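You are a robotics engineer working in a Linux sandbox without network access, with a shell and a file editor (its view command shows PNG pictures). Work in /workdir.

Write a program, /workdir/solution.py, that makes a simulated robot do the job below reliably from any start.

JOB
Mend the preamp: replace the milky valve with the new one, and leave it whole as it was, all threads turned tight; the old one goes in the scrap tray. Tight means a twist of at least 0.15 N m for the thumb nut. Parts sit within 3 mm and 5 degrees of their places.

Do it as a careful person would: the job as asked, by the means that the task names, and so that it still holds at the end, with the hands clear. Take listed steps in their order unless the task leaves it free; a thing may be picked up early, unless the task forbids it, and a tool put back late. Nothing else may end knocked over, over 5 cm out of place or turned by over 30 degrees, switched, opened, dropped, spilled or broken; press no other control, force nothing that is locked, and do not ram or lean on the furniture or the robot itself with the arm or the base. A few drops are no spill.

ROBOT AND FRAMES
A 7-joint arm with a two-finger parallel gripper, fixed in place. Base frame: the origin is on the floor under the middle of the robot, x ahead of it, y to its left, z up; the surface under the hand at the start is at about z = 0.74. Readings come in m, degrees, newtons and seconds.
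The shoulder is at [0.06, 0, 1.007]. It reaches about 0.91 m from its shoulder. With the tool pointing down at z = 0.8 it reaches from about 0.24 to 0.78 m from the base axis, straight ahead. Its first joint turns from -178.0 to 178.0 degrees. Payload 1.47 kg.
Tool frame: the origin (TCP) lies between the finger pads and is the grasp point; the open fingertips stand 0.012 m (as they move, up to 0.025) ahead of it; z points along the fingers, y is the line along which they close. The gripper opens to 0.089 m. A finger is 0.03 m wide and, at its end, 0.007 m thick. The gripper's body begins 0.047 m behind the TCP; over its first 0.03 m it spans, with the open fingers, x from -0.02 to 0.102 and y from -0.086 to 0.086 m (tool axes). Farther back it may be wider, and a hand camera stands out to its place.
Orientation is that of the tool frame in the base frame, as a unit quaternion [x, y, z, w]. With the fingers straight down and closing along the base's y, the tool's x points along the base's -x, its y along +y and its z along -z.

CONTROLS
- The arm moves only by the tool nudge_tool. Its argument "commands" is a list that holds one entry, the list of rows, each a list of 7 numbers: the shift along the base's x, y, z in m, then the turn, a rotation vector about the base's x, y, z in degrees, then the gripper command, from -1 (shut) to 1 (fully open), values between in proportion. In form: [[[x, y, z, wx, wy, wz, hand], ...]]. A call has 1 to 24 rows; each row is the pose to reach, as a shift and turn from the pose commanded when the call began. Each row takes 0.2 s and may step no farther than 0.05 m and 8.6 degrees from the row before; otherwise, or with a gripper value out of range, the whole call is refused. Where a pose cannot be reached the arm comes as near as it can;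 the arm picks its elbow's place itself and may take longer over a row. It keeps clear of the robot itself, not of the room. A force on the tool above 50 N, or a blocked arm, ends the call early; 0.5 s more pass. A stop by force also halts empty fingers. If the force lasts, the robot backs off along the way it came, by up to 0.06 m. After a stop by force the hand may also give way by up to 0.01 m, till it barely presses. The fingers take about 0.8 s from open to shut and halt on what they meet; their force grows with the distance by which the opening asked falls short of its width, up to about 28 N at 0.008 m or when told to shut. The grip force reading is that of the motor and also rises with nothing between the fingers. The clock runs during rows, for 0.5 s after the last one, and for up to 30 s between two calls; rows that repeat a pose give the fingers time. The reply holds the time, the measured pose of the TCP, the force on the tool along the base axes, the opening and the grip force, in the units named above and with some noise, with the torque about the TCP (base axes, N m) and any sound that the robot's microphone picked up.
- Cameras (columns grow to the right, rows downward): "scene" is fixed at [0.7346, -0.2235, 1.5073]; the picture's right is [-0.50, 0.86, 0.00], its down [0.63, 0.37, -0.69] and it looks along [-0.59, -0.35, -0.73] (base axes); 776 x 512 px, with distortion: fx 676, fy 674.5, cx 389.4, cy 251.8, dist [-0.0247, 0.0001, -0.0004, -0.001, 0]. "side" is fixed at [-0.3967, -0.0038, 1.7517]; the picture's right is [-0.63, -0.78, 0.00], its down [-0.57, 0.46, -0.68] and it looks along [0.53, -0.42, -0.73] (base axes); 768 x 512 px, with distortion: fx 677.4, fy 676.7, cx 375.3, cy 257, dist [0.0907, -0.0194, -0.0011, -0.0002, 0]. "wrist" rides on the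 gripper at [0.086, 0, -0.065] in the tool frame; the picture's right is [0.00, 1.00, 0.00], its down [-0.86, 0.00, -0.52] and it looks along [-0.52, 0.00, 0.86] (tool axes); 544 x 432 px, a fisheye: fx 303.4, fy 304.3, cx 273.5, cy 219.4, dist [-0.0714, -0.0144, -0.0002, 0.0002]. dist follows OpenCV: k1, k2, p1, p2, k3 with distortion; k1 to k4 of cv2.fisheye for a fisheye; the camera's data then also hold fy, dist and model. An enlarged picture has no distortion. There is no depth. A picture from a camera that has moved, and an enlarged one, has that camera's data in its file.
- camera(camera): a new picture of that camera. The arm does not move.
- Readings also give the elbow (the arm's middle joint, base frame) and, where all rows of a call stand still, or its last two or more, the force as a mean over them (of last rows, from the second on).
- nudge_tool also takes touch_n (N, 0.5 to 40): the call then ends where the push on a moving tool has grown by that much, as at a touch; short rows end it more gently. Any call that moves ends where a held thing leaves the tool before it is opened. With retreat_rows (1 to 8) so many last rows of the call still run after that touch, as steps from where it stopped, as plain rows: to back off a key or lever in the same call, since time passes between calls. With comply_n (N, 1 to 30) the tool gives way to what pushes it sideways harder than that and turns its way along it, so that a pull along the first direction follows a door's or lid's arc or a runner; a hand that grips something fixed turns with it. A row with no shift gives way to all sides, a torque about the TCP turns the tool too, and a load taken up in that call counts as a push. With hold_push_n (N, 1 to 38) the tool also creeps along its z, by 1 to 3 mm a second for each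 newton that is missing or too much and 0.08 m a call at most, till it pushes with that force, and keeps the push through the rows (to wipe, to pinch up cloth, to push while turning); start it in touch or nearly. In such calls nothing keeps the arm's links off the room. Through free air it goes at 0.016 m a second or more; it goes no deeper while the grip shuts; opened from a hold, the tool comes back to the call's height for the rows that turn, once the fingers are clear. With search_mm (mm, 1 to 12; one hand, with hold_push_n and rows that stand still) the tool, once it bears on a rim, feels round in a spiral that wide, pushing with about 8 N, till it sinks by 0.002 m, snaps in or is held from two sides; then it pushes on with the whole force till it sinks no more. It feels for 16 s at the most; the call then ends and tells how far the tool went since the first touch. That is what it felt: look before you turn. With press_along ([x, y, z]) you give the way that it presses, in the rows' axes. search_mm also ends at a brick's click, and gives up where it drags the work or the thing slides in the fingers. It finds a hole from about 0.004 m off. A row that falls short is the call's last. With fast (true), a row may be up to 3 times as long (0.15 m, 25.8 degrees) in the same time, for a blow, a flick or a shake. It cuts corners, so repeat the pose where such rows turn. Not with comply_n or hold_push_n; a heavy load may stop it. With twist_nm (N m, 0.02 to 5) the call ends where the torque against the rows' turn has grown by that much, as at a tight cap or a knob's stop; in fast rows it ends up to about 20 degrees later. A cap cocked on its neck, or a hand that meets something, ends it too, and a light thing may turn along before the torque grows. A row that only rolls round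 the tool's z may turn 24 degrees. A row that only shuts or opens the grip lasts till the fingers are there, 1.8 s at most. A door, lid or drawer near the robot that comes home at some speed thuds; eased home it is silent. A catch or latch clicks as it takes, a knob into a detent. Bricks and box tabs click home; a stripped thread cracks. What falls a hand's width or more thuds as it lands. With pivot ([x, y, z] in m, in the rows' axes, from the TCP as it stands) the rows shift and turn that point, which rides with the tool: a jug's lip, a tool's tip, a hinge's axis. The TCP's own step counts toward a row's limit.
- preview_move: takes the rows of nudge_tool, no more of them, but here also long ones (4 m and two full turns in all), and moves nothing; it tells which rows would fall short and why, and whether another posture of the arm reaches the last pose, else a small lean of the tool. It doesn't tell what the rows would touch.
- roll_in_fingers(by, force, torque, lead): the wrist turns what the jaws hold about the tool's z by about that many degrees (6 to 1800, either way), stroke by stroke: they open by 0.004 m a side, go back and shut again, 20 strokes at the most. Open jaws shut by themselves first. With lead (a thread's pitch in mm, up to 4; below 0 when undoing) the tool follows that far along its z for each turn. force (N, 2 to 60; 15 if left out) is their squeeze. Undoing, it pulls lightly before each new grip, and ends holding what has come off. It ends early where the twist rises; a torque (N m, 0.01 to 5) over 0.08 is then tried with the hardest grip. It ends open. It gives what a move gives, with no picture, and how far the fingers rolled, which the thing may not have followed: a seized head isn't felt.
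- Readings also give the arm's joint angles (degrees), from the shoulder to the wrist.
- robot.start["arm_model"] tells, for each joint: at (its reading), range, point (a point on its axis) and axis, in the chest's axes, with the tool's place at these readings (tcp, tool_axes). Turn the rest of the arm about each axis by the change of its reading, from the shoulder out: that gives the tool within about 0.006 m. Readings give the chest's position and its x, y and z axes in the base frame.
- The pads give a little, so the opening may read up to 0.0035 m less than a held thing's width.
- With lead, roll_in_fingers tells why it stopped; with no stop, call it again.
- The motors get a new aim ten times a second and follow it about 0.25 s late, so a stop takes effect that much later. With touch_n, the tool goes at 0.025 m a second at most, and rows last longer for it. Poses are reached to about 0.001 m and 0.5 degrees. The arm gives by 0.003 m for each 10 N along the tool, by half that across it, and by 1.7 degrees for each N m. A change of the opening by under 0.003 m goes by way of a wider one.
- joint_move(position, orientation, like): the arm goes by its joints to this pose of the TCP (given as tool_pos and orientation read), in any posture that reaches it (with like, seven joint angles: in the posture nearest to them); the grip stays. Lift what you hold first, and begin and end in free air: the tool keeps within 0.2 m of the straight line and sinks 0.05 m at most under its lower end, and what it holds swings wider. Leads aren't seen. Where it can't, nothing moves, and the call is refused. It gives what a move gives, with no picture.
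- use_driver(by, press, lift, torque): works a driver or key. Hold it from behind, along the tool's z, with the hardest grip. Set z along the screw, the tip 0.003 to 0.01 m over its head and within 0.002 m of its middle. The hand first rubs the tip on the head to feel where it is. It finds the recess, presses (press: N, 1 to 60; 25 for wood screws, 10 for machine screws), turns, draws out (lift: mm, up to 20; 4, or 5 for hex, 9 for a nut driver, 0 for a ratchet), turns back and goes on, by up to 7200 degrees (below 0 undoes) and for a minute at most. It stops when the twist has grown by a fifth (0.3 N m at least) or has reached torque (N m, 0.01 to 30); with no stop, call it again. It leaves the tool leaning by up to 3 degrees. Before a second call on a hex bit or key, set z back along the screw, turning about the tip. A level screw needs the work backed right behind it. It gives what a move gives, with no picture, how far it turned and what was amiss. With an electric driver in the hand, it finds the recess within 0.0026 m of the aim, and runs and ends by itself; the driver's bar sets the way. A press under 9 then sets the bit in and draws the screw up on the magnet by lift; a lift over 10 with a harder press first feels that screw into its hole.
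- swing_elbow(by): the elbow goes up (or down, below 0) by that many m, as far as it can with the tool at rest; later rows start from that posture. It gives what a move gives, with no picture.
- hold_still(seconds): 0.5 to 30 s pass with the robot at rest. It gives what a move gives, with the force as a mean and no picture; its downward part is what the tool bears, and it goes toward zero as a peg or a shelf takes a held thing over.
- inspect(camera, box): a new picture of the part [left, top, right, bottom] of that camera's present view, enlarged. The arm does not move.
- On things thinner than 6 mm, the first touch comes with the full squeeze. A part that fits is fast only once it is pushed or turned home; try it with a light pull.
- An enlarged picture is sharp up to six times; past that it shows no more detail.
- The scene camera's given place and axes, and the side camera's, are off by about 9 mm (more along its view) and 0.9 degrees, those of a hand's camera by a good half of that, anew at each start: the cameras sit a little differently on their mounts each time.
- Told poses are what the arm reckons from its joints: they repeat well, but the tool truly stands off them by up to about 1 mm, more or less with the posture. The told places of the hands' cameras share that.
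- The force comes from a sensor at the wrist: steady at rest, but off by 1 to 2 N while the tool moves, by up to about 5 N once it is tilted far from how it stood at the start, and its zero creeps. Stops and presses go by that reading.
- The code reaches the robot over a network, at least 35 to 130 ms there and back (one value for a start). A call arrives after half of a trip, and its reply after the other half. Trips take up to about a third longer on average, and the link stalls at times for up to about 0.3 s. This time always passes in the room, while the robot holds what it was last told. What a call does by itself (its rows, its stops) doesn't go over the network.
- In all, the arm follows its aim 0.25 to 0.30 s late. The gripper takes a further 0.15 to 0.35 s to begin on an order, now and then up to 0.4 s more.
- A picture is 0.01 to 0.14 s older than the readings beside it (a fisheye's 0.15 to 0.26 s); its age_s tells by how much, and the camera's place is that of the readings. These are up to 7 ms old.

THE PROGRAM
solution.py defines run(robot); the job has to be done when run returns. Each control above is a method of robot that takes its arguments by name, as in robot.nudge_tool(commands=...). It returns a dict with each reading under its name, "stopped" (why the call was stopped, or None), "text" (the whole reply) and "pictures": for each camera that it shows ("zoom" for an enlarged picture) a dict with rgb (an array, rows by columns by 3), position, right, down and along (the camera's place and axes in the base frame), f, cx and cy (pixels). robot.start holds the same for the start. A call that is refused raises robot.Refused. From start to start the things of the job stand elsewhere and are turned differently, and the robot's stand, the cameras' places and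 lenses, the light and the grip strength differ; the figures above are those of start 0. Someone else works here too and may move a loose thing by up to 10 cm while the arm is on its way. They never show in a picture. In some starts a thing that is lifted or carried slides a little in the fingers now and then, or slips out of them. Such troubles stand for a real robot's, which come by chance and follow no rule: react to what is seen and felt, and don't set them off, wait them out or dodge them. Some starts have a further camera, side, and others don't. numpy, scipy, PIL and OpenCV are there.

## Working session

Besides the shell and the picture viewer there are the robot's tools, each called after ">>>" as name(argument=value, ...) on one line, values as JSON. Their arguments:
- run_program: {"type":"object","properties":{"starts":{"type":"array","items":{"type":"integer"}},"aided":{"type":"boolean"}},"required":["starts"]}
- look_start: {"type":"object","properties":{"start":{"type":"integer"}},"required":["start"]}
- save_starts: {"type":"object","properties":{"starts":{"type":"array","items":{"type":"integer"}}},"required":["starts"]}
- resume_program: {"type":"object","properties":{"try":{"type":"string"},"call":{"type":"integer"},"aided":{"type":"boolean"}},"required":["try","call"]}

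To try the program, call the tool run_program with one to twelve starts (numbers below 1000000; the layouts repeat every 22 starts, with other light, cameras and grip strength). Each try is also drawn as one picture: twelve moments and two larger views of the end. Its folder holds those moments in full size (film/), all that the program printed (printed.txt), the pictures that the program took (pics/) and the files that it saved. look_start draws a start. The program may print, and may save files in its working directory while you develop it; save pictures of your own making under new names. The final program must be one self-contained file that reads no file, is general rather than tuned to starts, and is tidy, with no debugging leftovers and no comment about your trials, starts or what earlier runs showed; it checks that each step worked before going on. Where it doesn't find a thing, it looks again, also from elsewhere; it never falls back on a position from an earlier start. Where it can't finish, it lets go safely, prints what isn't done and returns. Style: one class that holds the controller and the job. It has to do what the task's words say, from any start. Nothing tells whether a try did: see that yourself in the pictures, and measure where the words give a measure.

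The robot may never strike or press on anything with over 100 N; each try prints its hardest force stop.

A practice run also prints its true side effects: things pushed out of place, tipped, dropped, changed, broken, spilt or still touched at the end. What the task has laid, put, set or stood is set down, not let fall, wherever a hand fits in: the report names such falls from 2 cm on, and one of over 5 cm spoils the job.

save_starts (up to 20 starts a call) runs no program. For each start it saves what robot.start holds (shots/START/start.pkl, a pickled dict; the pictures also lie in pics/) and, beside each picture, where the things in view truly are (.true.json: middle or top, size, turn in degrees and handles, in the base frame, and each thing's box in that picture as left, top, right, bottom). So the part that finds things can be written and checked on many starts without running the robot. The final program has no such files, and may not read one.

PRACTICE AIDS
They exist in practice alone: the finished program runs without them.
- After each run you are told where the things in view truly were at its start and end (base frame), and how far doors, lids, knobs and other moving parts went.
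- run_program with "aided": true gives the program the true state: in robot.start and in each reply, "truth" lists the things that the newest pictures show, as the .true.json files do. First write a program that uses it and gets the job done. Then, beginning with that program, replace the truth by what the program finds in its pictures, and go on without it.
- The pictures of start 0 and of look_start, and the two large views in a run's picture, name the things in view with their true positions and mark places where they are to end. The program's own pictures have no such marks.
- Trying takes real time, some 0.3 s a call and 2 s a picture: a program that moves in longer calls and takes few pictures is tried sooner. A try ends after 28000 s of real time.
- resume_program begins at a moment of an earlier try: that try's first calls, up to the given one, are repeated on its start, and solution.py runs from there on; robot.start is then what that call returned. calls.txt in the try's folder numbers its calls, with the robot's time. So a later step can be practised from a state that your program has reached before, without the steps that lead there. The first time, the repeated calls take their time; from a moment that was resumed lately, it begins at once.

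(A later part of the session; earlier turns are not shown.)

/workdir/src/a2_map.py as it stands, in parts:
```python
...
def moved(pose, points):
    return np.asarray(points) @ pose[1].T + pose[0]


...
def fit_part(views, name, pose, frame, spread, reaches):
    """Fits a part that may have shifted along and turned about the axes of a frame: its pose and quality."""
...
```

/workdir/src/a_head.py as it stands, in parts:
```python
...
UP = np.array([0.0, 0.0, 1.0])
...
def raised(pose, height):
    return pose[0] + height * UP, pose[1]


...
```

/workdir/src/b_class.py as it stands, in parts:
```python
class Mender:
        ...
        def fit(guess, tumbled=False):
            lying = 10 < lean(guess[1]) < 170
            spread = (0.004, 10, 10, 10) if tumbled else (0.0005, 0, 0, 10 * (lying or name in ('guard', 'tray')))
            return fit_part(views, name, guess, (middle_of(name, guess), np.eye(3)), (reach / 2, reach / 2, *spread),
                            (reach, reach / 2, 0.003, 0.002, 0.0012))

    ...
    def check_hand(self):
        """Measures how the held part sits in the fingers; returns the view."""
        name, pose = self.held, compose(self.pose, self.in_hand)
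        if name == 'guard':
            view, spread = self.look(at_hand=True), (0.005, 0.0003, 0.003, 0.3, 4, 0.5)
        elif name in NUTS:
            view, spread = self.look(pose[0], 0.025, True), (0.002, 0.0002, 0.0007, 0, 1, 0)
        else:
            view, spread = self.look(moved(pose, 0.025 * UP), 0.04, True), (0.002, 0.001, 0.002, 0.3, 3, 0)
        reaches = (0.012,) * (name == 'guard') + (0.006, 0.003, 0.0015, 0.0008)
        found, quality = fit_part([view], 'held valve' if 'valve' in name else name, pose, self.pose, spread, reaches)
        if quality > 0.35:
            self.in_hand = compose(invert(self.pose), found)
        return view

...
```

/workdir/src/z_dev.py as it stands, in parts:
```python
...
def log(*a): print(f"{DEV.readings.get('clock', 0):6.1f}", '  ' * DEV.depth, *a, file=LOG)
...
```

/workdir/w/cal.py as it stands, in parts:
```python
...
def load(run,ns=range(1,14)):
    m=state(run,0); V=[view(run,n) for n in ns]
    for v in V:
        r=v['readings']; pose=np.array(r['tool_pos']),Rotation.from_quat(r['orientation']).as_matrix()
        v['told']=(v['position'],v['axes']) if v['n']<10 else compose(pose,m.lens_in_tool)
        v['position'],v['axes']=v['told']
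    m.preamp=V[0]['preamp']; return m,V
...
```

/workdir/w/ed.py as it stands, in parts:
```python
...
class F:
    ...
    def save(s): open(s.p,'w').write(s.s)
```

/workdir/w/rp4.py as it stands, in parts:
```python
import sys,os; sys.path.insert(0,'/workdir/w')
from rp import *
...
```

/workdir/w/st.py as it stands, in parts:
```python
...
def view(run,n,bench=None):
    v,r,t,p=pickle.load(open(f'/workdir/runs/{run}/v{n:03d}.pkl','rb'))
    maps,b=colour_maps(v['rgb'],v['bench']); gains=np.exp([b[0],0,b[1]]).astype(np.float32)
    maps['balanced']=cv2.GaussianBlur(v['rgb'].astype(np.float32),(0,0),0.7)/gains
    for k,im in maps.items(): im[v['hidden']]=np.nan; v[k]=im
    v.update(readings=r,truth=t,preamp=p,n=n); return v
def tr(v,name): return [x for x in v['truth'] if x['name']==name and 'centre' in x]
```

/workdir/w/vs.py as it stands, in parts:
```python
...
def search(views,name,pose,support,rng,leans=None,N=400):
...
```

```bash
cd /workdir; cat src/z_dev.py; cat src/y_drop.py; cat w/st.py; cat w/res.py; cat w/ed.py
```

```text
# ---------------------------------------------------------------- development only
import pickle, time, traceback, functools
np.set_printoptions(suppress=True, linewidth=250, precision=4)
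LOG = open('log.txt', 'w', buffering=1)
TRUE_NAME = {'old valve': 'milky valve', 'good valve': 'valve', 'guard': 'valve guard', 'tray': 'scrap tray', 'left nut': 'thumb nut', 'right nut': 'thumb nut'}
CENTRE = {'guard': -0.0245, 'left nut': -0.008, 'right nut': -0.008, 'tray': 0.014}
DEV = None
def log(*a): print(f"{DEV.readings.get('clock', 0):6.1f}", '  ' * DEV.depth, *a, file=LOG)
def mm(v): return '(' + ','.join(f'{x * 1e3:.1f}' for x in v) + ')'

class Spy:
    def __init__(s, robot): s.r = robot; s.start = robot.start; s.Refused = robot.Refused; s.truth = robot.start.get('truth', []); s.n = 0
    def __getattr__(s, name):
        def call(**kw):
            o = getattr(s.r, name)(**kw); s.n += 1
            if 'truth' in o: s.truth = o['truth']
            extra = [l for l in o['text'].split('\n') if l and not l.startswith(('clock', 'tool_pos', 'orient', 'ft_f', 'mean f', 'moment', 'opening', 'grip_f', 'joint', 'elbow', 'chest'))]
            if name not in ('camera', 'inspect') and (extra or o['stopped']): log('!', s.n, {k: v for k, v in kw.items() if k.endswith(('_n', '_nm', '_mm'))}, 'z', o['tool_pos'][2], 'F', o['ft_force'], ' | '.join(extra)[:260])
            return o
        return call

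class Dev(Mender):
    depth = 0; shots = 0
    def err(s, name, pose):
        if pose is None: return 'None'
        c = moved(pose, CENTRE.get(name, 0.0425) * UP); loc = moved(invert(s.preamp), c)
        ts = [t for t in s.robot.truth if t['name'] == TRUE_NAME.get(name, name) and 'centre' in t]
        o = f'at {mm(loc)} lean {lean(pose[1]):.1f}'
        if ts:
            t = min(ts, key=lambda t: np.linalg.norm(c - t['centre']))
            o += f" err {mm(c - t['centre'])} tilt {t['tilt']} yaw {wrap(bearing(pose[1][:, 0]) + 90 * ('valve' in name) - t['yaw']):.0f}"
        return o
    def look(s, *a, **k):
        v = Mender.look(s, *a, **k); s.shots += 1; v['n'] = s.shots
        if SAVE: pickle.dump(({k: x for k, x in v.items() if k in ('rgb', 'position', 'axes', 'f', 'fy', 'cx', 'cy', 'dist', 'model', 'bench')} | {'hidden': np.isnan(v['wood'])}, {k: x for k, x in s.readings.items() if k != 'pictures'}, s.robot.truth, s.preamp), open(f'v{s.shots:03d}.pkl', 'wb'))
        return v
    def make_chart(s, views):
        Mender.make_chart(s, views)
        for n, p in s.loose.items(): log('chart', n, s.err(n, p))
        log('preamp', s.err('guard', s.seat('guard')), 'mount', mm(s.mount[0]))
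        im = cv2.applyColorMap(np.clip((s.chart[1] - BENCH) / 0.29 * 255, 0, 255).astype(np.uint8), cv2.COLORMAP_TURBO); im[(s.chart[1] == BENCH) & ~s.chart[2]] = 128
        cv2.imwrite(f'map{s.shots:03d}.png', im[::-1])
    def fit_preamp(s, views, *a, **k):
        p, q = Mender.fit_preamp(s, views, *a, **k); log(f"fit_preamp v{views[-1]['n']} q{q:.2f} stray {apart('guard', p, s.preamp) * 1e3:.1f}"); return p, q
    def locate(s, name, *a, **k):
        p = Mender.locate(s, name, *a, **k); log('located', name, s.err(name, p)); return p
    def check_hand(s):
        before = s.in_hand; v = Mender.check_hand(s)
        log('in hand', s.held, 'change', mm(s.in_hand[0] - before[0]), s.err(s.held, compose(s.pose, s.in_hand))); return v
    def lower(s, target, force):
        g = Mender.lower(s, target, force); log(f'lower gap {g * 1e3:.1f} push {s.push:.1f}'); return g
    def choose_grasp(s, name, pose, *a):
        g = Mender.choose_grasp(s, name, pose, *a)
        log(f'grasp {name} h {wrap(heading_of(g[1]) - bearing(s.preamp[1][:, 0])):.0f} lean {lean(g[1] @ FINGERS_DOWN):.0f} room {s.room_for_hand([g], name)[0] * 1e3:.0f} arm', np.round(arm_posture(*g), 2)); return g
    def choose_way_into(s, *a):
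        p = Mender.choose_way_into(s, *a); g = s.swing(p)
        log(f'way lean {lean(p[0][1]):.0f} dome {wrap(bearing(p[0][1][:, 2]) - bearing(s.preamp[1][:, 0])):.0f} h {wrap(heading_of(g[0][1]) - bearing(s.preamp[1][:, 0])):.0f} tilt {tilt_of(g[0]):.0f} room', s.room_for_hand(g[::11], s.held, 'tray'), np.round(arm_posture(*g[0]), 2)); return p
    def let_go(s, *a):
        log('let go at', s.pose[0], 'F', s.readings['ft_force'], 'grip', s.readings['grip_force'], s.readings['opening']); Mender.let_go(s, *a)
    def free_place(s, *a):
        p = Mender.free_place(s, *a); g = s.tool_for(p)
        log(f'place {s.held} {mm(moved(invert(s.preamp), p[0]))} h {wrap(heading_of(g[1]) - bearing(s.preamp[1][:, 0])):.0f} room {s.room_for_hand([g], s.held)[0] * 1e3:.0f} arm', np.round(arm_posture(*g), 2)); return p
    def twist(s, angle, *a, **k):
        r = Mender.twist(s, angle, *a, **k); s.moments.append(s.readings['moment'][2])
        if a: log(f"twist {angle:.0f} z {s.pose[0][2]:.4f} F {s.readings['ft_force']} push {s.push} M {s.readings['moment'][2]} j {s.readings['joint angles'][2]} {s.roll}")
        return r
    def draw_up(s, steps, limit):
        z = s.pose[0][2]; r = Mender.draw_up(s, steps, limit); log('draw_up', r, f'{(s.pose[0][2] - z) * 1e3:.1f}', s.pushes[-len(steps) - (not r):]); return r
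    pushes = []
    def wind_back(s, name, roll, h):
        f = s.felt[name]; r = Mender.wind_back(s, name, roll, h)
        log(f"wind {roll:.0f} F", s.readings['ft_force'], 'off', mm((s.pose[0] - s.seat(name)[0] - f)[:2]), 'felt', mm(s.felt[name][:2]), 'open', s.readings['opening']); return r
    def nudge(s, rows, **k):
        r = Mender.nudge(s, rows, **k); s.pushes.append(s.push); return r
    def tighten(s, name, h):
        s.moments = []; t = Mender.tighten(s, name, h); log(f'tighten {t:.3f} grip', s.readings['grip_force'], s.moments); return t
    moments = []
    def attempt(s, step, *a, **k):
        @functools.wraps(step)
        def go(*a):
            log('==', step.__name__, *a, 'call', s.robot.n)
            pickle.dump({k: v for k, v in s.__dict__.items() if k not in ('robot', 'fields')}, open(f'state{s.robot.n}.pkl', 'wb'))
            try: step(*a)
            except Exception as e: log('SETBACK', repr(e), [f.name for f in traceback.extract_tb(e.__traceback__)][1:], 'call', s.robot.n, 'view', s.shots); raise
        if step == s.move: return Mender.attempt(s, step, *a, **k)
        return Mender.attempt(s, go, *a, **k) if s.readings['clock'] < LIMIT or step == s.stand_clear else False
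_fit_part, _with_stripe = fit_part, with_stripe
def fit_part(views, name, pose, *a):
    p, q = _fit_part(views, name, pose, *a); log(f"fit {name} v{views[-1]['n']} q{q:.2f} moved {mm(p[0] - pose[0])}")
    if SAVE: pickle.dump((name, [v['n'] for v in views], pose, a, p, q), open(f"f{views[-1]['n']:03d}_{name.replace(' ', '')}.pkl", 'wb'))
    return p, q
def with_stripe(views, pose):
    p = _with_stripe(views, pose); log(f"stripe v{views[-1]['n']}", p and f'turn {wrap(bearing(p[1][:, 0]) - bearing(pose[1][:, 0])):.0f} ' + DEV.err('new valve', p)); return p

_stripe_angle, _stripe_error = stripe_angle, stripe_error
def stripe_angle(view, pose):
    a = _stripe_angle(view, pose); log(f"stripe_angle v{view['n']}", a is not None and f'{a:.1f} ' + DEV.err('new valve', turned(pose, a))); return a
def stripe_error(view, pose):
    a = _stripe_error(view, pose); log(f"stripe_error v{view['n']}", a, DEV.err('new valve', pose)); return a
SAVE, LIMIT = True, 1600
MOST_SETBACKS = 7
def run(robot):
    global DEV
    t = time.time()
    if STATE:
        import base64, zlib
        DEV = Dev.__new__(Dev); DEV.__dict__.update(pickle.loads(zlib.decompress(base64.b64decode(STATE[1])))); DEV.robot = Spy(robot); DEV.fields = {};  DEV.robot.n = STATE[0]
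    else: DEV = Dev(Spy(robot))
    try:
        if STATE and RECOVER_FIRST: DEV.attempt(DEV.recover)
        DEV.run()
    except Exception as e: log(traceback.format_exc()); print('CRASH', repr(e), traceback.extract_tb(e.__traceback__)[-1].name)
    print('clock', DEV.readings['clock'], 'real', round(time.time() - t), 'looks', DEV.shots)
STATE = None

# ---- injected drops (development only)
DROP_P = {'left nut': .5, 'right nut': .5, 'guard': .6, 'old valve': .7, 'new valve': .7}
def _travel(s, goal):
    if not hasattr(s, 'rng'): s.rng = np.random.default_rng(int(abs(s.robot.start['tool_pos'][0] * 1e4 + s.robot.start['pictures']['wrist']['rgb'].sum())) + DROP_SEED); s.tried = set()
    key = s.held, 'new valve' in s.done
    s.drop_in = None
    if s.held and key not in s.tried:
        s.tried.add(key)
        if s.rng.random() < DROP_P[s.held]: s.drop_in = int(s.rng.integers(1, 15))
    try: Mender.travel(s, goal)
    finally:
        if s.drop_in is not None: s.tried.discard(key)
        s.drop_in = None
_nudge = Dev.nudge
def _drop_nudge(s, rows, **k):
    if s.held and getattr(s, 'drop_in', None) is not None:
        if s.drop_in < len(rows):
            n, s.drop_in = s.drop_in, None; name = s.held
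            at = moved(invert(s.preamp), compose((s.pose[0] + rows[n][0], s.pose[1]), s.in_hand)[0])
            rows = (rows + 3 * rows[-1:])[:n + 3]; hand = 2 * (width_of(name) + 0.016) / FULL_OPENING - 1
            s.robot.nudge_tool(commands=[[[float(v) for v in (*a, *b, -1 if i < n else hand)] for i, (a, b) in enumerate(rows)]])
            s.robot.hold_still(seconds=2); s.readings = s.robot.camera(camera='scene'); s.dropped = name, at
            s.shift(0); raise RuntimeError('caught again')
        s.drop_in -= len(rows)
    return _nudge(s, rows, **k)
_chart = Dev.make_chart
def _drop_chart(s, views):
    if getattr(s, 'dropped', None):
        name, at = s.dropped; s.dropped = None
        tn = TRUE_NAME.get(name, name); keep = s.robot.truth; found = {}
        for t in s.all_truth:
            if t['name'] == tn and 'centre' in t: found[tuple(np.round(t['centre'], 2))] = f"{mm(moved(invert(s.preamp), t['centre']))} tilt {t['tilt']}"
        log('DROP', name, 'from', mm(at), '->', *found.values())
    _chart(s, views)
_look = Dev.look
def _drop_look(s, *a, **k):
    v = _look(s, *a, **k); s.truths = (getattr(s, 'truths', []) + [s.robot.truth])[-9:]; s.all_truth = sum(s.truths, []); return v
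Dev.travel, Dev.nudge, Dev.make_chart, Dev.look = _travel, _drop_nudge, _drop_chart, _drop_look
DROP_SEED = 0
LIMIT, MOST_SETBACKS = 2000, 10
import sys,pickle,numpy as np
exec(open('/workdir/src/a_head.py').read()+open('/workdir/src/a2_map.py').read()+open('/workdir/src/b_class.py').read())
np.set_printoptions(suppress=True,linewidth=200,precision=4)
def state(run,n):
    m=Mender.__new__(Mender); m.__dict__.update(pickle.load(open(f'/workdir/runs/{run}/state{n}.pkl','rb'))); m.fields={}; return m
def draw(m,name,poses,out='/tmp/a.png',box=None,sc=6,pts=None):
    frame,heights,bare=m.chart; h=heights.copy()
    for n,p in m.parts().items():
        if n==name: continue
        q=moved(p,part_points(n,.0025)); np.maximum.at(h,cells(frame,q),q[:,2])
    im=cv2.applyColorMap(np.clip((h-BENCH)/.2*255,0,255).astype(np.uint8),cv2.COLORMAP_TURBO); im[(h==BENCH)&~bare]=90
    im=cv2.resize(im,None,fx=sc,fy=sc,interpolation=cv2.INTER_NEAREST)
    def P(q): l=(moved(invert(frame),q)[:,:2]-MAP_LOW)/CELL*sc+sc/2; return l.astype(int)
    if m.loose.get(name):
        for u in P(moved(m.loose[name],part_points(name,.004))): cv2.circle(im,tuple(map(int,u)),1,(255,255,255),-1)
    pts=hand_points(width_of(name)+.02) if pts is None else pts
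    for g in poses:
        q=moved(g,pts); r=m.room([(np.zeros(3),np.eye(3))]*1,q[:1],name)
        rr=np.array([m.room([g],x[None],name)[0] for x in pts])
        for u,k,z in zip(P(q),rr,q[:,2]):
            if z<.8 or k<.004: cv2.circle(im,tuple(map(int,u)),2,(0,0,255) if k<.004 else (0,255,0),-1)
    if box: a=((np.array(box).reshape(2,2)-MAP_LOW)/CELL*sc).astype(int); im=im[a[0,1]:a[1,1],a[0,0]:a[1,0]]
    cv2.imwrite(out,im[::-1])
from pm import mont
def view(run,n,bench=None):
    v,r,t,p=pickle.load(open(f'/workdir/runs/{run}/v{n:03d}.pkl','rb'))
    maps,b=colour_maps(v['rgb'],v['bench']); gains=np.exp([b[0],0,b[1]]).astype(np.float32)
    maps['balanced']=cv2.GaussianBlur(v['rgb'].astype(np.float32),(0,0),0.7)/gains
    for k,im in maps.items(): im[v['hidden']]=np.nan; v[k]=im
    v.update(readings=r,truth=t,preamp=p,n=n); return v
def tr(v,name): return [x for x in v['truth'] if x['name']==name and 'centre' in x]
import sys,base64,zlib,pickle,re,os
d=f'/workdir/runs/{sys.argv[1]}'; n=int(sys.argv[2]); st=pickle.load(open(f'{d}/state{n}.pkl','rb'))
if 'clutter' not in st and st['chart']:
    first=int(re.search(r'== take_off_nut left nut call (\d+)',open(d+'/log.txt').read()).group(1))
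    st['clutter']=pickle.load(open(f'{d}/state{first}.pkl','rb'))['chart'][:2]; st['mistakes']=[]
st.setdefault('felt',{n:__import__('numpy').zeros(3) for n in ('left nut','right nut')})
st.setdefault('traces',{k:v for k,v in st['loose'].items() if v})
for k in ('truths','all_truth'): st.pop(k,None)
b=base64.b64encode(zlib.compress(pickle.dumps(st))).decode()
open('/workdir/solution.py','a').write(f'\nSTATE = ({n}, "{b}")\nRECOVER_FIRST = {len(sys.argv)>3}\n')
import re
class F:
    def __init__(s,p): s.p='/workdir/src/'+p; s.s=open(s.p).read()
    def rep(s,a,b,n=1):
        assert s.s.count(a)>=1, ('missing',a); assert n==0 or s.s.count(a)==n, ('count',s.s.count(a),a); s.s=s.s.replace(a,b)
    def fn(s,name,text):
        """replace def name (method or function)"""
        m=re.search(r'^( *)def '+name+r'\(',s.s,re.M); assert m,name
        ind=len(m.group(1)); rest=s.s[m.end():]
        e=re.search(r'\n\n+(?= {0,%d}\S)'%ind,rest)
        end=m.end()+(e.start() if e else len(rest.rstrip('\n')))
        if text.strip(): s.s=s.s[:m.start()]+text.strip('\n')+s.s[end:]
        else: s.s=s.s[:m.start()]+s.s[end:].lstrip('\n')
    def save(s): open(s.p,'w').write(s.s)
```

```bash
cd /workdir; ls runs/042_start224 | tr '\n' ' '; echo; grep -n -i -E "guard|Setback|==" runs/042_start224/log.txt | cut -c1-200 | sed -n 1,200p | tail -60
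```

```text
calls.txt f015_leftnut.pkl f017_rightnut.pkl f019_guard.pkl f022_tray.pkl f024_tray.pkl f025_heldvalve.pkl f026_tray.pkl f027_oldvalve.pkl f029_newvalve.pkl f030_newvalve.pkl f031_newvalve.pkl f032_newvalve.pkl f033_heldvalve.pkl f044_newvalve.pkl f045_newvalve.pkl f046_newvalve.pkl f047_heldvalve.pkl f049_newvalve.pkl f050_newvalve.pkl f051_newvalve.pkl f052_heldvalve.pkl f054_newvalve.pkl f055_newvalve.pkl f056_newvalve.pkl f057_newvalve.pkl f058_heldvalve.pkl f060_newvalve.pkl f061_newvalve.pkl f062_newvalve.pkl f063_heldvalve.pkl f065_socket.pkl f066_heldvalve.pkl f069_guard.pkl f070_guard.pkl f071_guard.pkl f072_guard.pkl f073_guard.pkl f074_guard.pkl f075_guard.pkl f086_guard.pkl f087_guard.pkl f088_guard.pkl f089_guard.pkl f091_leftnut.pkl f092_leftnut.pkl f103_leftnut.pkl f104_leftnut.pkl f105_leftnut.pkl f106_leftnut.pkl f107_leftnut.pkl f108_leftnut.pkl f110_rightnut.pkl f111_rightnut.pkl f112_rightnut.pkl film film.png log.txt map013.png map042.png map084.png map101.png pics printed.txt solution.py state0.pkl state146.pkl state167.pkl state173.pkl state209.pkl state229.pkl state253.pkl state32.pkl state371.pkl state391.pkl state401.pkl state411.pkl state423.pkl state459.pkl state481.pkl state495.pkl state518.pkl state595.pkl state663.pkl state89.pkl v001.pkl v002.pkl v003.pkl v004.pkl v005.pkl v006.pkl v007.pkl v008.pkl v009.pkl v010.pkl v011.pkl v012.pkl v013.pkl v014.pkl v015.pkl v016.pkl v017.pkl v018.pkl v019.pkl v020.pkl v021.pkl v022.pkl v023.pkl v024.pkl v025.pkl v026.pkl v027.pkl v028.pkl v029.pkl v030.pkl v031.pkl v032.pkl v033.pkl v034.pkl v035.pkl v036.pkl v037.pkl v038.pkl v039.pkl v040.pkl v041.pkl v042.pkl v043.pkl v044.pkl v045.pkl v046.pkl v047.pkl v048.pkl v049.pkl v050.pkl v051.pkl v052.pkl v053.pkl v054.pkl v055.pkl v056.pkl v057.pkl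 v058.pkl v059.pkl v060.pkl v061.pkl v062.pkl v063.pkl v064.pkl v065.pkl v066.pkl v067.pkl v068.pkl v069.pkl v070.pkl v071.pkl v072.pkl v073.pkl v074.pkl v075.pkl v076.pkl v077.pkl v078.pkl v079.pkl v080.pkl v081.pkl v082.pkl v083.pkl v084.pkl v085.pkl v086.pkl v087.pkl v088.pkl v089.pkl v090.pkl v091.pkl v092.pkl v093.pkl v094.pkl v095.pkl v096.pkl v097.pkl v098.pkl v099.pkl v100.pkl v101.pkl v102.pkl v103.pkl v104.pkl v105.pkl v106.pkl v107.pkl v108.pkl v109.pkl v110.pkl v111.pkl v112.pkl 
8:  50.7  == take_off_nut left nut call 32
45: 159.9  == take_off_nut right nut call 89
82: 269.6  == take_off_guard call 146
83: 269.6  grasp guard h 0 lean 0 room 21 arm [  0.46   0.    52.95 -73.67]
87: 291.7  place guard (300.0,-180.0,789.0) h -45 room 50 arm [  0.28   0.11  28.72 -71.  ]
88: 297.0  fit guard v19 q0.87 moved (-0.3,0.4,0.1)
89: 297.0  in hand guard change (0.1,-0.4,-0.1) at (300.0,-180.2,799.9) lean 0.5 err (-0.3,0.5,-0.1) tilt 0 yaw 0
93: 306.4  == find_milky_valve call 167
96: 321.2  == scrap_old_valve call 173
116: 375.5  == fit_new_valve call 209
133: 404.4  SETBACK RuntimeError('the new valve slipped out of the fingers') ['fit_new_valve', 'fetch_new_valve', 'travel', 'follow', 'nudge', 'nudge'] call 229 view 33
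134: 404.4  == recover call 229
139: 442.5  chart guard at (296.0,-180.0,764.5) lean 0.0 err (-0.1,5.6,0.5) tilt 0 yaw 5
143: 442.5  == fit_new_valve call 253
215: 632.3  == refit_guard call 371
218: 634.9  grasp guard h -40 lean 0 room 44 arm [  0.28   0.    28.91 -75.51]
219: 641.2  fit guard v69 q1.00 moved (0.0,-4.7,-0.2)
220: 641.2  located guard at (300.7,-180.0,764.3) lean 0.0 err (-0.1,0.8,0.3) tilt 0 yaw -0
221: 641.2  grasp guard h -45 lean 0 room 47 arm [  0.28   0.    28.94 -71.06]
222: 643.8  fit guard v70 q1.00 moved (-0.2,0.2,0.2)
223: 643.8  located guard at (300.5,-180.2,764.6) lean 0.0 err (-0.3,1.0,0.6) tilt 0 yaw -0
224: 654.5  fit guard v71 q0.29 moved (0.1,1.9,-2.5)
225: 654.5  in hand guard change (0.0,0.0,0.0) at (0.5,0.4,939.1) lean 0.3 err (0.1,-0.8,12.1) tilt 0 yaw 0
230: 667.5  SETBACK RuntimeError('the guard does not go over the studs') ['refit_guard', 'require'] call 391 view 71
231: 667.5  == recover call 391
233: 673.3  place guard (-180.0,-160.0,789.0) h 15 room 102 arm [  0.39   0.18  35.75 -61.09]
234: 676.5  fit guard v72 q0.42 moved (-0.4,1.2,-4.6)
235: 676.5  in hand guard change (1.3,-0.0,4.6) at (-177.7,-160.2,794.5) lean 6.8 err (0.4,-1.7,7.5) tilt 1 yaw 0
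240: 681.3  SETBACK RuntimeError('the guard met something on its way down') ['recover', 'stand_clear', 'park', 'bring_down', 'require'] call 401 view 72
241: 681.3  == recover call 401
243: 687.1  place guard (-180.0,-160.0,789.0) h -0 room 95 arm [  0.37  10.48  29.65 -56.32]
244: 688.9  fit guard v73 q0.42 moved (0.1,0.2,-1.5)
245: 688.9  in hand guard change (-0.0,0.1,1.5) at (-179.7,-159.9,797.5) lean 0.3 err (-0.4,-2.7,6.5) tilt 7 yaw 0
250: 693.7  SETBACK RuntimeError('the guard met something on its way down') ['recover', 'stand_clear', 'park', 'bring_down', 'require'] call 411 view 73
251: 693.7  == recover call 411
253: 699.5  place guard (-180.0,-180.0,789.0) h -0 room 107 arm [  0.36  11.19  28.42 -55.28]
254: 701.9  fit guard v74 q0.44 moved (-0.0,-0.4,-1.1)
255: 701.9  in hand guard change (-0.5,-0.0,1.0) at (-180.2,-180.9,798.1) lean 0.7 err (-0.4,-2.3,5.1) tilt 7 yaw 1
261: 708.2  SETBACK RuntimeError('the guard met something on its way down') ['recover', 'stand_clear', 'park', 'bring_down', 'require'] call 423 view 74
262: 708.2  == recover call 423
264: 714.0  place guard (-180.0,-180.0,789.0) h -0 room 109 arm [  0.36   9.9   29.2  -53.99]
265: 716.4  fit guard v75 q0.47 moved (0.0,0.1,-2.0)
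266: 716.4  in hand guard change (-0.1,0.0,2.0) at (-181.5,-180.5,796.8) lean 2.0 err (0.1,-1.9,2.8) tilt 6 yaw 0
277: 757.5  chart guard at (-180.0,-180.0,764.5) lean 0.0 err (-0.5,-2.4,0.5) tilt 0 yaw 0
279: 757.5  == refit_guard call 459
282: 764.2  grasp guard h -180 lean 0 room 111 arm [  0.38   0.    34.24 135.85]
283: 768.9  fit guard v86 q0.99 moved (1.1,2.5,0.5)
284: 768.9  located guard at (-182.5,-178.9,765.0) lean 0.0 err (0.6,0.0,1.0) tilt 0 yaw -0
285: 768.9  grasp guard h 180 lean 0 room 111 arm [  0.38   0.    34.49 136.24]
286: 771.5  fit guard v87 q1.00 moved (-0.8,-0.5,-0.1)
287: 771.5  located guard at (-182.0,-179.7,764.9) lean 0.0 err (-0.2,-0.5,0.9) tilt 0 yaw -0
288: 781.6  fit guard v88 q0.93 moved (-0.1,0.1,0.3)
289: 781.6  in hand guard change (-0.1,0.1,-0.3) at (1.2,0.5,939.5) lean 0.4 err (0.2,0.5,0.5) tilt 0 yaw -0
293: 793.0  fit guard v89 q0.94 moved (0.5,0.4,0.2)
294: 793.0  == refit_nut left nut call 481
304: 814.6  SETBACK RuntimeError('the left nut slipped out of the fingers') ['refit_nut', 'start_nut', 'travel', 'follow', 'nudge', 'nudge'] call 495 view 92
305: 814.6  == recover call 495
312: 847.5  == refit_nut left nut call 518
392: 993.6  == refit_nut right nut call 595
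434:1107.8  == stand_clear call 663
```

```bash
cd /workdir; cat > w/sl.py <<'E'
import re,glob
import numpy as np
for f in sorted(glob.glob('runs/0[234]*/log.txt')):
    L=open(f).read().split('\n')
    for i,l in enumerate(L):
        m=re.search(r'in hand (.*) change \((.*?)\) at .* lean (\S+) err \((.*?)\) tilt (\S+)',l)
        if m:
            ch=np.array(eval(m[2])); er=np.array(eval(m[4]))
            q=re.search(r' v(\d+) q(\S+)',L[i-1])
            if np.abs(ch).max()>3 or np.abs(er).max()>3: print(f[5:-8],m[1],q and q[0],'ch',ch,'err',er,'lean',m[3],m[5])
E
python w/sl.py | tail -70
```

```text
020_start11 old valve  v33 q0.71 ch [-3.6  0.7 -3.2] err [-1.3  0.4  3.6] lean 38.2 35
020_start13 guard  v19 q0.89 ch [ 1.  -0.2  3.9] err [0.4 0.7 1.3] lean 0.8 1
020_start13 new valve  v32 q0.97 ch [ 0.5  0.3 -2.2] err [-1.4 -0.   3.6] lean 0.7 0
020_start2 old valve  v25 q0.44 ch [-2.4  0.7 -1.4] err [ 3.6 -2.7 10.8] lean 26.5 25
020_start3 new valve  v32 q0.94 ch [ 1.1  0.2 -1.5] err [-0.1  0.8  3.4] lean 0.9 0
020_start5 old valve  v25 q0.99 ch [ 0.9 -0.4 -2.5] err [0.1 3.2 1.2] lean 34.2 35
020_start5 new valve  v33 q0.94 ch [ 0.8  0.4 -1.5] err [-1.   0.1  3.6] lean 0.8 1
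020_start6 old valve  v25 q0.97 ch [7.  1.1 0.8] err [-2.1  3.2  2.6] lean 30.9 33
020_start6 new valve  v43 q0.97 ch [ 1.5  0.6 -2. ] err [1.4 0.2 3.9] lean 1.1 1
022_start15 old valve  v25 q0.44 ch [2.6 0.1 0.6] err [3.3 0.7 3.9] lean 33.5 35
022_start15 new valve  v32 q1.00 ch [ 1.8  0.2 -2.5] err [1.2 2.1 3.6] lean 1.3 0
022_start16 new valve  v34 q0.97 ch [ 1.2  0.6 -1.8] err [0.5 0.9 3.6] lean 1.0 0
022_start23 old valve  v25 q1.00 ch [ 4.9  0.8 -0.7] err [0.  2.5 2.8] lean 32.3 34
022_start23 new valve  v37 q0.89 ch [ 2.8 -0.1 -4. ] err [1.7 2.6 2.5] lean 2.0 1
022_start26 new valve  v33 q0.97 ch [ 1.3  0.7 -2. ] err [ 1.2 -0.   3.3] lean 0.9 0
022_start32 new valve  v50 q0.46 ch [ 1.2  0.5 -0.7] err [ 0.7 -3.1  0.5] lean 92.7 92
022_start40 old valve  v25 q0.99 ch [ 3.1  0.8 -0.7] err [ 1.5 -1.7  3.1] lean 23.2 24
022_start40 new valve  v37 q0.92 ch [ 1.4  0.3 -2. ] err [ 0.5 -1.1  3.2] lean 1.3 1
022_start43 old valve  v25 q0.78 ch [-5.8 -0.9 -3. ] err [-2.1  0.9  3.9] lean 38.8 35
022_start43 new valve  v33 q0.97 ch [ 1.5 -0.3 -1.3] err [-0.2 -0.2  3.4] lean 1.1 0
029_start56 old valve  v39 q1.00 ch [3.  0.7 4.5] err [0.8 3.2 3.7] lean 32.2 34
029_start61 guard  v42 q0.94 ch [0.3 0.  5.5] err [ 0.  -0.6  0.5] lean 0.1 0
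029_start62 old valve  v25 q0.79 ch [-3.5 -1.1 -3.8] err [1.1 1.8 3.4] lean 38.0 35
031_start64 new valve  v68 q0.44 ch [-0.6 -0.  -0.3] err [-4.5  0.4 -1.4] lean 91.9 83
031_start64 left nut  v171 q0.47 ch [ 1.  -0.   0.3] err [-4.1  0.2 -1.7] lean 20.6 71
031_start65 old valve  v63 q0.78 ch [ 0.4 -0.5  4.9] err [-0.4  0.9 -0.5] lean 89.2 88
031_start66 new valve  v64 q0.68 ch [-4.  -0.2 -1.8] err [ -2.    1.5 -11.9] lean 3.5 171
031_start67 old valve  v33 q1.00 ch [5.5 0.6 1.4] err [-1.   2.8  1.8] lean 31.4 33
031_start67 new valve  v58 q1.00 ch [-1.1  0.3  1.1] err [-1.2  2.8  3.1] lean 1.3 2
034_start101 old valve  v25 q0.69 ch [-4.4  1.5 -3.5] err [-1.5  1.9  5.3] lean 38.1 33
034_start101 guard  v40 q0.88 ch [ 0.8 -0.1  6.4] err [ 0.1  0.2 -0.4] lean 0.2 0
034_start106 old valve  v25 q0.61 ch [-0.8 -0.  -2.3] err [ 2.8 -2.8  8.5] lean 35.8 35
034_start109 guard  v19 q0.91 ch [ 0.2 -0.2  3.9] err [-1.3  0.5  0.5] lean 0.2 0
034_start111 new valve  v32 q0.48 ch [-2.1 -0.1  3.3] err [ 0.3  0.2 -8.9] lean 3.0 171
036_start120 old valve  v25 q1.00 ch [5.9 0.6 1.4] err [-1.1  0.6  1.8] lean 31.1 33
038_start117 old valve  v40 q0.18 ch [0. 0. 0.] err [ 2.4 -3.8  5.3] lean 34.6 38
041_start217 guard  v19 q0.95 ch [ 0.6 -0.   6.3] err [-0.2  0.2  1.2] lean 0.4 0
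042_start224 new valve  v58 q0.86 ch [-0.6  0.   4.1] err [-1.5  0.5 -0.7] lean 2.1 1
042_start224 guard  v71 q0.29 ch [0. 0. 0.] err [ 0.1 -0.8 12.1] lean 0.3 0
042_start224 guard  v72 q0.42 ch [ 1.3 -0.   4.6] err [ 0.4 -1.7  7.5] lean 6.8 1
042_start224 guard  v73 q0.42 ch [-0.   0.1  1.5] err [-0.4 -2.7  6.5] lean 0.3 7
042_start224 guard  v74 q0.44 ch [-0.5 -0.   1. ] err [-0.4 -2.3  5.1] lean 0.7 7
042_start229 guard  v19 q0.92 ch [0.1 0.5 3.8] err [0.2 0.6 0.5] lean 0.5 0
```

```bash
cd /workdir; cat > w/sl2.py <<'E'
import sys,re,glob,os
sys.path.insert(0,'/workdir/w')
from st import *
TN={'guard':'valve guard','old valve':'milky valve','new valve':'new valve','left nut':'thumb nut','right nut':'thumb nut'}
CE={'guard':-0.0245,'left nut':-0.008,'right nut':-0.008}
n=0
for f in sorted(glob.glob('runs/0[34]*/log.txt')):
    run=f[5:-8]; L=open(f).read().split('\n')
    for i,l in enumerate(L):
        m=re.search(r'in hand (.*) change \((.*?)\) at .* lean (\S+) err \((.*?)\) tilt (\S+)',l)
        q=m and re.search(r'fit (.*) v(\d+) q(\S+)',L[i-1])
        if not q: continue
        n+=1
        if float(q[3])>0.75: continue
        p=f'runs/{run}/f{int(q[2]):03d}_{q[1].replace(" ","")}.pkl'
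        if not os.path.exists(p) or not os.path.exists(f'runs/{run}/v{int(q[2]):03d}.pkl'): continue
        name,ns,pose,a,P,Q=pickle.load(open(p,'rb')); v=view(run,ns[0]); o=[]
        for slide in (0,.006,.012,.018):
            P,Q=fit_part([v],name,raised(pose,-slide),*a)
            c=moved(P,CE.get(m[1],.0425)*UP); ts=tr(v,TN[m[1]])
            e=min((c-t['centre'] for t in ts),key=np.linalg.norm) if ts else np.zeros(3)
            o.append(f'q{Q:.2f} dz{(P[0][2]-pose[0][2])*1e3:5.1f} e{np.linalg.norm(e)*1e3:4.1f}')
        print(run,m[1],'v',q[2],' | '.join(o))
print(n)
E
python w/sl2.py
```

```text
031_start64 right nut v 17 q0.59 dz  0.1 e 2.1 | q0.16 dz -6.0 e 6.4 | q0.24 dz-12.0 e12.4 | q0.49 dz-18.3 e18.8
031_start64 new valve v 68 q0.44 dz  0.4 e 4.7 | q0.38 dz -4.6 e 5.8 | q0.32 dz -9.8 e13.7 | q0.27 dz-16.6 e20.5
031_start64 new valve v 81 q0.65 dz -0.1 e 1.1 | q0.68 dz -5.4 e 6.1 | q0.41 dz-10.6 e11.3 | q0.50 dz-18.5 e18.4
031_start64 left nut v 171 q0.47 dz -0.6 e 4.5 | q0.28 dz -5.5 e 7.0 | q0.26 dz-12.5 e14.5 | q0.25 dz-18.5 e20.1
031_start66 new valve v 64 q0.68 dz -2.6 e12.2 | q0.90 dz -7.8 e17.3 | q0.81 dz-11.3 e20.8 | q0.81 dz-18.2 e27.6
031_start67 new valve v 40 q0.75 dz -0.6 e 1.0 | q0.73 dz  0.4 e 2.1 | q0.37 dz -5.9 e 8.9 | q0.36 dz-15.3 e16.4
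031_start69 new valve v 57 q0.71 dz -1.9 e 0.7 | q0.73 dz -5.9 e 4.9 | q0.76 dz-11.9 e11.5 | q0.28 dz-19.3 e18.0
032_start66 right nut v 114 q0.64 dz -0.2 e 1.5 | q0.19 dz -5.8 e 5.5 | q0.06 dz-11.9 e11.4 | q0.21 dz-18.3 e17.9
034_start100 guard v 19 q0.70 dz  0.3 e 0.8 | q0.57 dz  0.1 e 0.7 | q0.17 dz-10.0 e10.0 | q0.18 dz-17.5 e17.7
034_start100 new valve v 35 q0.73 dz -2.1 e 2.0 | q0.67 dz -5.6 e 5.4 | q0.61 dz-11.9 e12.1 | q0.29 dz-19.0 e18.0
034_start101 old valve v 25 q0.69 dz  4.5 e 5.8 | q0.26 dz -6.4 e 4.4 | q0.27 dz-10.6 e 9.2 | q0.10 dz-17.1 e15.3
034_start102 new valve v 41 q0.73 dz -1.5 e 1.3 | q0.71 dz -6.3 e 6.4 | q0.68 dz-10.3 e10.6 | q0.36 dz-19.2 e18.7
034_start104 right nut v 51 q0.66 dz  0.0 e 1.2 | q0.24 dz -6.2 e 6.3 | q0.23 dz-12.0 e12.1 | q0.48 dz-18.2 e18.4
034_start106 old valve v 25 q0.61 dz  2.5 e 9.4 | q0.68 dz -6.2 e 1.5 | q0.53 dz-11.4 e 6.0 | q0.28 dz-15.8 e10.4
034_start106 guard v 57 q0.68 dz -3.0 e 1.9 | q0.98 dz -4.9 e 0.5 | q0.43 dz -7.9 e 3.9 | q0.25 dz-16.8 e12.0
034_start107 guard v 40 q0.70 dz  0.3 e 1.4 | q0.33 dz -1.9 e 1.3 | q0.23 dz -9.8 e 9.1 | q0.18 dz-17.8 e17.2
034_start108 new valve v 37 q0.73 dz -1.5 e 1.4 | q0.76 dz -5.5 e 5.2 | q0.67 dz-10.0 e10.2 | q0.42 dz-18.7 e17.9
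034_start108 left nut v 47 q0.51 dz  0.0 e 1.0 | q0.03 dz -5.7 e 6.2 | q0.15 dz-12.0 e11.8 | q0.28 dz-18.2 e18.0
034_start109 guard v 41 q0.70 dz  0.2 e 1.5 | q0.32 dz -0.9 e 1.9 | q0.24 dz-10.3 e11.8 | q0.12 dz-18.2 e19.4
034_start111 new valve v 32 q0.48 dz -0.6 e 8.9 | q0.30 dz -5.8 e14.0 | q0.34 dz -8.5 e16.8 | q0.07 dz-18.5 e26.7
036_start112 right nut v 17 q0.60 dz -0.1 e 1.2 | q0.08 dz -6.0 e 6.2 | q0.24 dz-11.9 e12.1 | q0.48 dz-18.5 e19.0
036_start112 guard v 19 q0.64 dz  0.6 e 1.4 | q0.36 dz -1.9 e 2.4 | q0.15 dz-11.9 e11.7 | q0.16 dz-18.3 e18.1
036_start112 guard v 40 q0.53 dz  0.8 e 0.6 | q0.29 dz -3.4 e 5.1 | q0.13 dz-12.2 e13.2 | q0.10 dz-17.6 e18.6
036_start115 guard v 19 q0.75 dz  0.4 e 1.1 | q0.46 dz -1.6 e 1.9 | q0.21 dz-10.2 e 9.6 | q0.20 dz-18.5 e18.0
036_start115 guard v 41 q0.75 dz  0.1 e 1.0 | q0.48 dz -1.2 e 0.8 | q0.21 dz -9.8 e 9.0 | q0.23 dz-17.1 e16.6
036_start116 new valve v 32 q0.52 dz  1.7 e 0.7 | q0.57 dz -7.6 e 7.8 | q0.64 dz-11.1 e12.2 | q0.63 dz-19.5 e19.1
036_start116 new valve v 46 q0.72 dz -1.3 e 0.9 | q0.76 dz -5.0 e 4.7 | q0.58 dz-11.1 e11.2 | q0.38 dz-19.2 e18.5
036_start116 guard v 51 q0.67 dz  0.1 e 0.5 | q0.35 dz -1.6 e 1.4 | q0.19 dz -9.7 e 9.6 | q0.18 dz-17.7 e17.5
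036_start117 old valve v 75 q0.35 dz -0.6 e 2.0 | q0.03 dz -3.7 e 4.8 | q0.03 dz-12.8 e12.3 | q0.04 dz-18.4 e18.1
036_start117 guard v 90 q0.59 dz  0.2 e 1.5 | q0.29 dz -2.0 e 2.2 | q0.17 dz -9.3 e 9.2 | q0.10 dz-17.8 e17.0
036_start122 new valve v 35 q0.68 dz -1.0 e 0.5 | q0.70 dz -5.1 e 4.6 | q0.65 dz-10.6 e10.7 | q0.48 dz-18.1 e17.4
036_start123 new valve v 36 q0.70 dz -2.0 e 1.6 | q0.75 dz -5.3 e 4.9 | q0.36 dz-11.6 e10.9 | q0.30 dz-18.6 e17.8
037_start111 new valve v 47 q0.72 dz -0.3 e 1.0 | q0.39 dz -5.6 e 5.7 | q0.38 dz-11.6 e11.7 | q0.38 dz-19.1 e18.8
038_start117 old valve v 40 q0.18 dz  0.4 e 6.9 | q0.64 dz -3.7 e 2.2 | q0.03 dz-12.8 e 9.0 | q0.03 dz-18.2 e13.7
038_start117 guard v 64 q0.73 dz  0.2 e 1.1 | q0.25 dz -4.9 e 4.8 | q0.14 dz -9.1 e 8.8 | q0.12 dz-18.2 e17.6
038_start117 left nut v 69 q0.41 dz  0.2 e 0.4 | q0.05 dz -5.8 e 6.0 | q0.21 dz-12.0 e12.2 | q0.35 dz-18.2 e18.5
038_start117 right nut v 73 q0.60 dz  0.2 e 0.6 | q0.03 dz -5.9 e 5.8 | q0.19 dz-12.0 e12.0 | q0.31 dz-18.2 e18.6
041_start217 guard v 40 q0.72 dz  0.4 e 1.2 | q0.64 dz  0.3 e 1.2 | q0.13 dz-11.1 e10.3 | q0.12 dz-18.5 e17.8
041_start222 guard v 19 q0.75 dz  0.6 e 1.1 | q0.34 dz -1.0 e 1.0 | q0.22 dz-10.3 e10.2 | q0.18 dz-17.5 e17.6
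041_start222 guard v 40 q0.71 dz  0.7 e 1.0 | q0.39 dz -2.5 e 3.1 | q0.26 dz -9.2 e 9.9 | q0.17 dz-16.9 e17.2
042_start224 new valve v 66 q0.65 dz -1.5 e 1.8 | q0.55 dz -6.0 e 5.7 | q0.60 dz-11.2 e11.4 | q0.41 dz-18.8 e17.7
042_start224 guard v 71 q0.29 dz -2.5 e 9.6 | q0.79 dz-11.9 e 0.4 | q0.81 dz-12.1 e 0.5 | q0.51 dz-12.5 e 0.8
042_start224 guard v 72 q0.42 dz -4.6 e 7.7 | q0.78 dz-11.0 e 1.0 | q0.80 dz-11.2 e 0.9 | q0.71 dz-11.6 e 0.8
042_start224 guard v 73 q0.42 dz -1.5 e 7.0 | q0.75 dz -7.2 e 1.1 | q0.76 dz -7.3 e 1.1 | q0.23 dz-14.4 e 7.1
042_start224 guard v 74 q0.44 dz -1.1 e 5.6 | q0.77 dz -6.0 e 0.7 | q0.70 dz -6.1 e 0.8 | q0.27 dz-17.7 e11.7
042_start224 guard v 75 q0.47 dz -2.0 e 3.4 | q0.83 dz -5.1 e 0.3 | q0.75 dz -5.2 e 0.3 | q0.27 dz-16.2 e11.6
042_start225 guard v 19 q0.73 dz  0.6 e 1.9 | q0.73 dz  0.6 e 1.9 | q0.15 dz-11.1 e11.1 | q0.11 dz-18.3 e18.2
042_start226 new valve v 47 q0.69 dz -1.2 e 1.1 | q0.66 dz -5.2 e 4.5 | q0.61 dz-10.8 e10.6 | q0.27 dz-17.9 e16.5
042_start227 right nut v 17 q0.39 dz -0.0 e 0.3 | q0.02 dz -6.0 e 5.9 | q0.22 dz-11.9 e11.7 | q0.47 dz-18.4 e18.4
042_start227 guard v 19 q0.75 dz  0.1 e 0.9 | q0.48 dz -0.2 e 1.0 | q0.13 dz -8.9 e 9.3 | q0.11 dz-18.8 e19.3
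042_start227 guard v 41 q0.74 dz -0.3 e 1.1 | q0.74 dz -0.3 e 1.1 | q0.19 dz -9.0 e 9.6 | q0.10 dz-17.3 e17.6
042_start228 old valve v 33 q0.51 dz -0.5 e 1.3 | q0.25 dz -5.9 e 5.9 | q0.19 dz-10.1 e10.9 | q0.09 dz-19.0 e18.5
042_start228 guard v 54 q0.73 dz  0.2 e 1.0 | q0.60 dz -0.0 e 0.9 | q0.13 dz-11.8 e11.4 | q0.12 dz-18.4 e18.0
042_start228 right nut v 63 q0.63 dz -0.3 e 1.2 | q0.63 dz -3.5 e 5.9 | q0.05 dz-12.2 e11.8 | q0.07 dz-17.9 e17.5
042_start231 old valve v 33 q0.61 dz -0.9 e 0.7 | q0.33 dz -8.9 e 7.5 | q0.23 dz-11.3 e11.0 | q0.17 dz-14.8 e15.9
042_start231 new valve v 49 q0.54 dz -1.6 e 0.8 | q0.72 dz -6.5 e 5.6 | q0.65 dz-10.2 e 9.5 | q0.41 dz-19.4 e17.9
042_start233 old valve v 25 q0.70 dz  0.1 e 1.0 | q0.70 dz -2.3 e 3.8 | q0.31 dz-11.5 e11.6 | q0.23 dz-14.6 e16.1
448
```

```bash
cd /workdir; python - <<'E'
import sys
sys.path.insert(0,'/workdir/w'); from ed import F
f=F('b_class.py')
f.rep('''        reaches = (0.012,) * (name == 'guard') + (0.006, 0.003, 0.0015, 0.0008)
        found, quality = fit_part([view], 'held valve' if 'valve' in name else name, pose, self.pose, spread, reaches)
''','''        reaches = (0.012,) * (name == 'guard') + (0.006, 0.003, 0.0015, 0.0008)
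        shape, slides = 'held valve' if 'valve' in name else name, (0, 0.007, 0.014) if name == 'guard' else (0,)
        found, quality = max((fit_part([view], shape, raised(pose, -slide), self.pose, spread, reaches)
                              for slide in slides), key=lambda fit: fit[1])
''')
f.save()
E
cat w/pm.py w/vm.py; grep -n -E "guard|SETBACK|==" runs/042_start231/log.txt | cut -c1-170 | tail -42 | head -30
```

```text
import sys,pickle,numpy as np
from PIL import Image, ImageDraw
def mont(out, ims, names, cols=3, w=None):
    ims=[Image.fromarray(i) for i in ims]
    if w: ims=[i.resize((w,int(i.height*w/i.width)),Image.LANCZOS) for i in ims]
    W=max(i.width for i in ims);H=max(i.height for i in ims)
    m=Image.new('RGB',(W*min(cols,len(ims)),H*((len(ims)+cols-1)//cols)))
    for k,i in enumerate(ims):
        m.paste(i,((k%cols)*W,(k//cols)*H)); ImageDraw.Draw(m).text(((k%cols)*W+3,(k//cols)*H+3),names[k],fill=(255,255,0))
    m.save(out); print(m.size)
if __name__=='__main__':
    fs=sys.argv[4:]
    mont(sys.argv[1],[pickle.load(open(f,'rb'))[0]['rgb'] for f in fs],['/'.join(f.split('/')[-2:]) for f in fs],int(sys.argv[2]),int(sys.argv[3]) or None)
import sys; sys.path.insert(0,'/workdir/w')
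from st import *
def crop(v,c,pose=None,size=.07,px=200,name='new valve',extra=()):
    p=project(v,c); r=v['f']*size/np.linalg.norm(c-v['position']); s=px/(2*r)
    M=np.array([[s,0,px/2-s*p[0]],[0,s,px/2-s*p[1]]]); im=cv2.warpAffine(np.ascontiguousarray(v['rgb'][...,::-1]),M,(px,px))
    for po,col in ([(pose,(0,255,0))] if pose else [])+list(extra):
        o=placed(valve_outline(moved(invert(po),v['position']),DARK),*po)
        for u in project(v,o[:,:3])@M[:,:2].T+M[:,2]: cv2.circle(im,(int(u[0]),int(u[1])),1,col,-1)
    return im
def grid(ims,cols,out='/tmp/a.png'):
    while len(ims)%cols: ims.append(0*ims[0])
    cv2.imwrite(out,np.vstack([np.hstack(ims[i:i+cols]) for i in range(0,len(ims),cols)]))
if __name__=='__main__':
    D=pickle.load(open('/workdir/d/valves.pkl','rb')); ims=[]; seen_=set()
    for d in D:
        k=(d['run'],d['ns'][-1])
        if d['name']=='new valve' and d['tilt']>30 and k not in seen_ and sum(r==d['run'] for r,_ in seen_)<3:
            seen_.add(k); im=crop(view(*k),d['c'],d['fit'],px=170); cv2.putText(im,f"{d['run'][:3]}_{d['run'][9:]} {k[1]} {d['q']:.2f}",(2,12),0,.4,(0,0,255)); ims.append(im)
    print(len(ims)); grid(ims[:32],8)
96: 328.2  == find_milky_valve call 180
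99: 342.2  == scrap_old_valve call 186
119: 392.2  == fit_new_valve call 220
162: 490.2  == refit_guard call 283
165: 493.0  grasp guard h -0 lean 0 room 52 arm [  0.35   0.    32.2  -68.38]
166: 497.8  fit guard v52 q1.00 moved (0.6,-0.1,-0.3)
167: 497.8  located guard at (-100.1,-220.0,764.2) lean 0.0 err (0.8,-0.1,0.2) tilt 0 yaw 0
168: 497.8  grasp guard h 0 lean 0 room 52 arm [  0.35   0.    32.19 -68.92]
169: 500.5  fit guard v53 q1.00 moved (-0.3,-0.1,0.3)
170: 500.5  located guard at (-99.8,-220.1,764.6) lean 0.0 err (0.5,-0.2,0.6) tilt 0 yaw 0
172: 510.1  SETBACK RuntimeError('the guard slipped out of the fingers') ['refit_guard', 'travel', 'follow', 'nudge', 'nudge'] call 297 view 53
173: 510.1  == recover call 297
179: 543.3  chart guard at (-52.0,-168.0,764.5) lean 0.0 err (16.4,-2.9,-8.5) tilt 174 yaw -10
181: 543.3  == refit_guard call 320
184: 551.6  grasp guard h -160 lean 0 room 4 arm [ 0.38  0.   34.56 83.36]
185: 556.0  fit guard v64 q0.17 moved (-5.8,-0.3,-0.0)
186: 556.0  SETBACK RuntimeError('the guard is not where it was thought to be') ['refit_guard', 'pick_up', 'locate', 'locate'] call 326 view 64
187: 556.0  == recover call 326
193: 597.1  chart guard at (-8.0,-156.0,764.5) lean 0.0 err (-6.3,-42.5,-8.5) tilt 174 yaw -0
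195: 597.1  == refit_guard call 352
198: 604.3  grasp guard h -150 lean 0 room 18 arm [ 0.39  0.   34.83 67.7 ]
199: 608.5  fit guard v75 q0.26 moved (-1.3,-0.7,-0.2)
200: 608.5  SETBACK RuntimeError('the guard is not where it was thought to be') ['refit_guard', 'pick_up', 'locate', 'locate'] call 358 view 75
201: 608.5  == recover call 358
207: 644.5  chart guard at (-40.0,-180.0,764.5) lean 0.0 err (-0.5,-2.9,-8.5) tilt 174 yaw -0
209: 644.5  == refit_guard call 381
212: 651.8  grasp guard h -150 lean 0 room 47 arm [ 0.37  0.   33.57 72.21]
213: 656.1  fit guard v86 q0.31 moved (-1.4,0.2,0.0)
214: 656.1  SETBACK RuntimeError('the guard is not where it was thought to be') ['refit_guard', 'pick_up', 'locate', 'locate'] call 387 view 86
215: 656.1  == recover call 387
```

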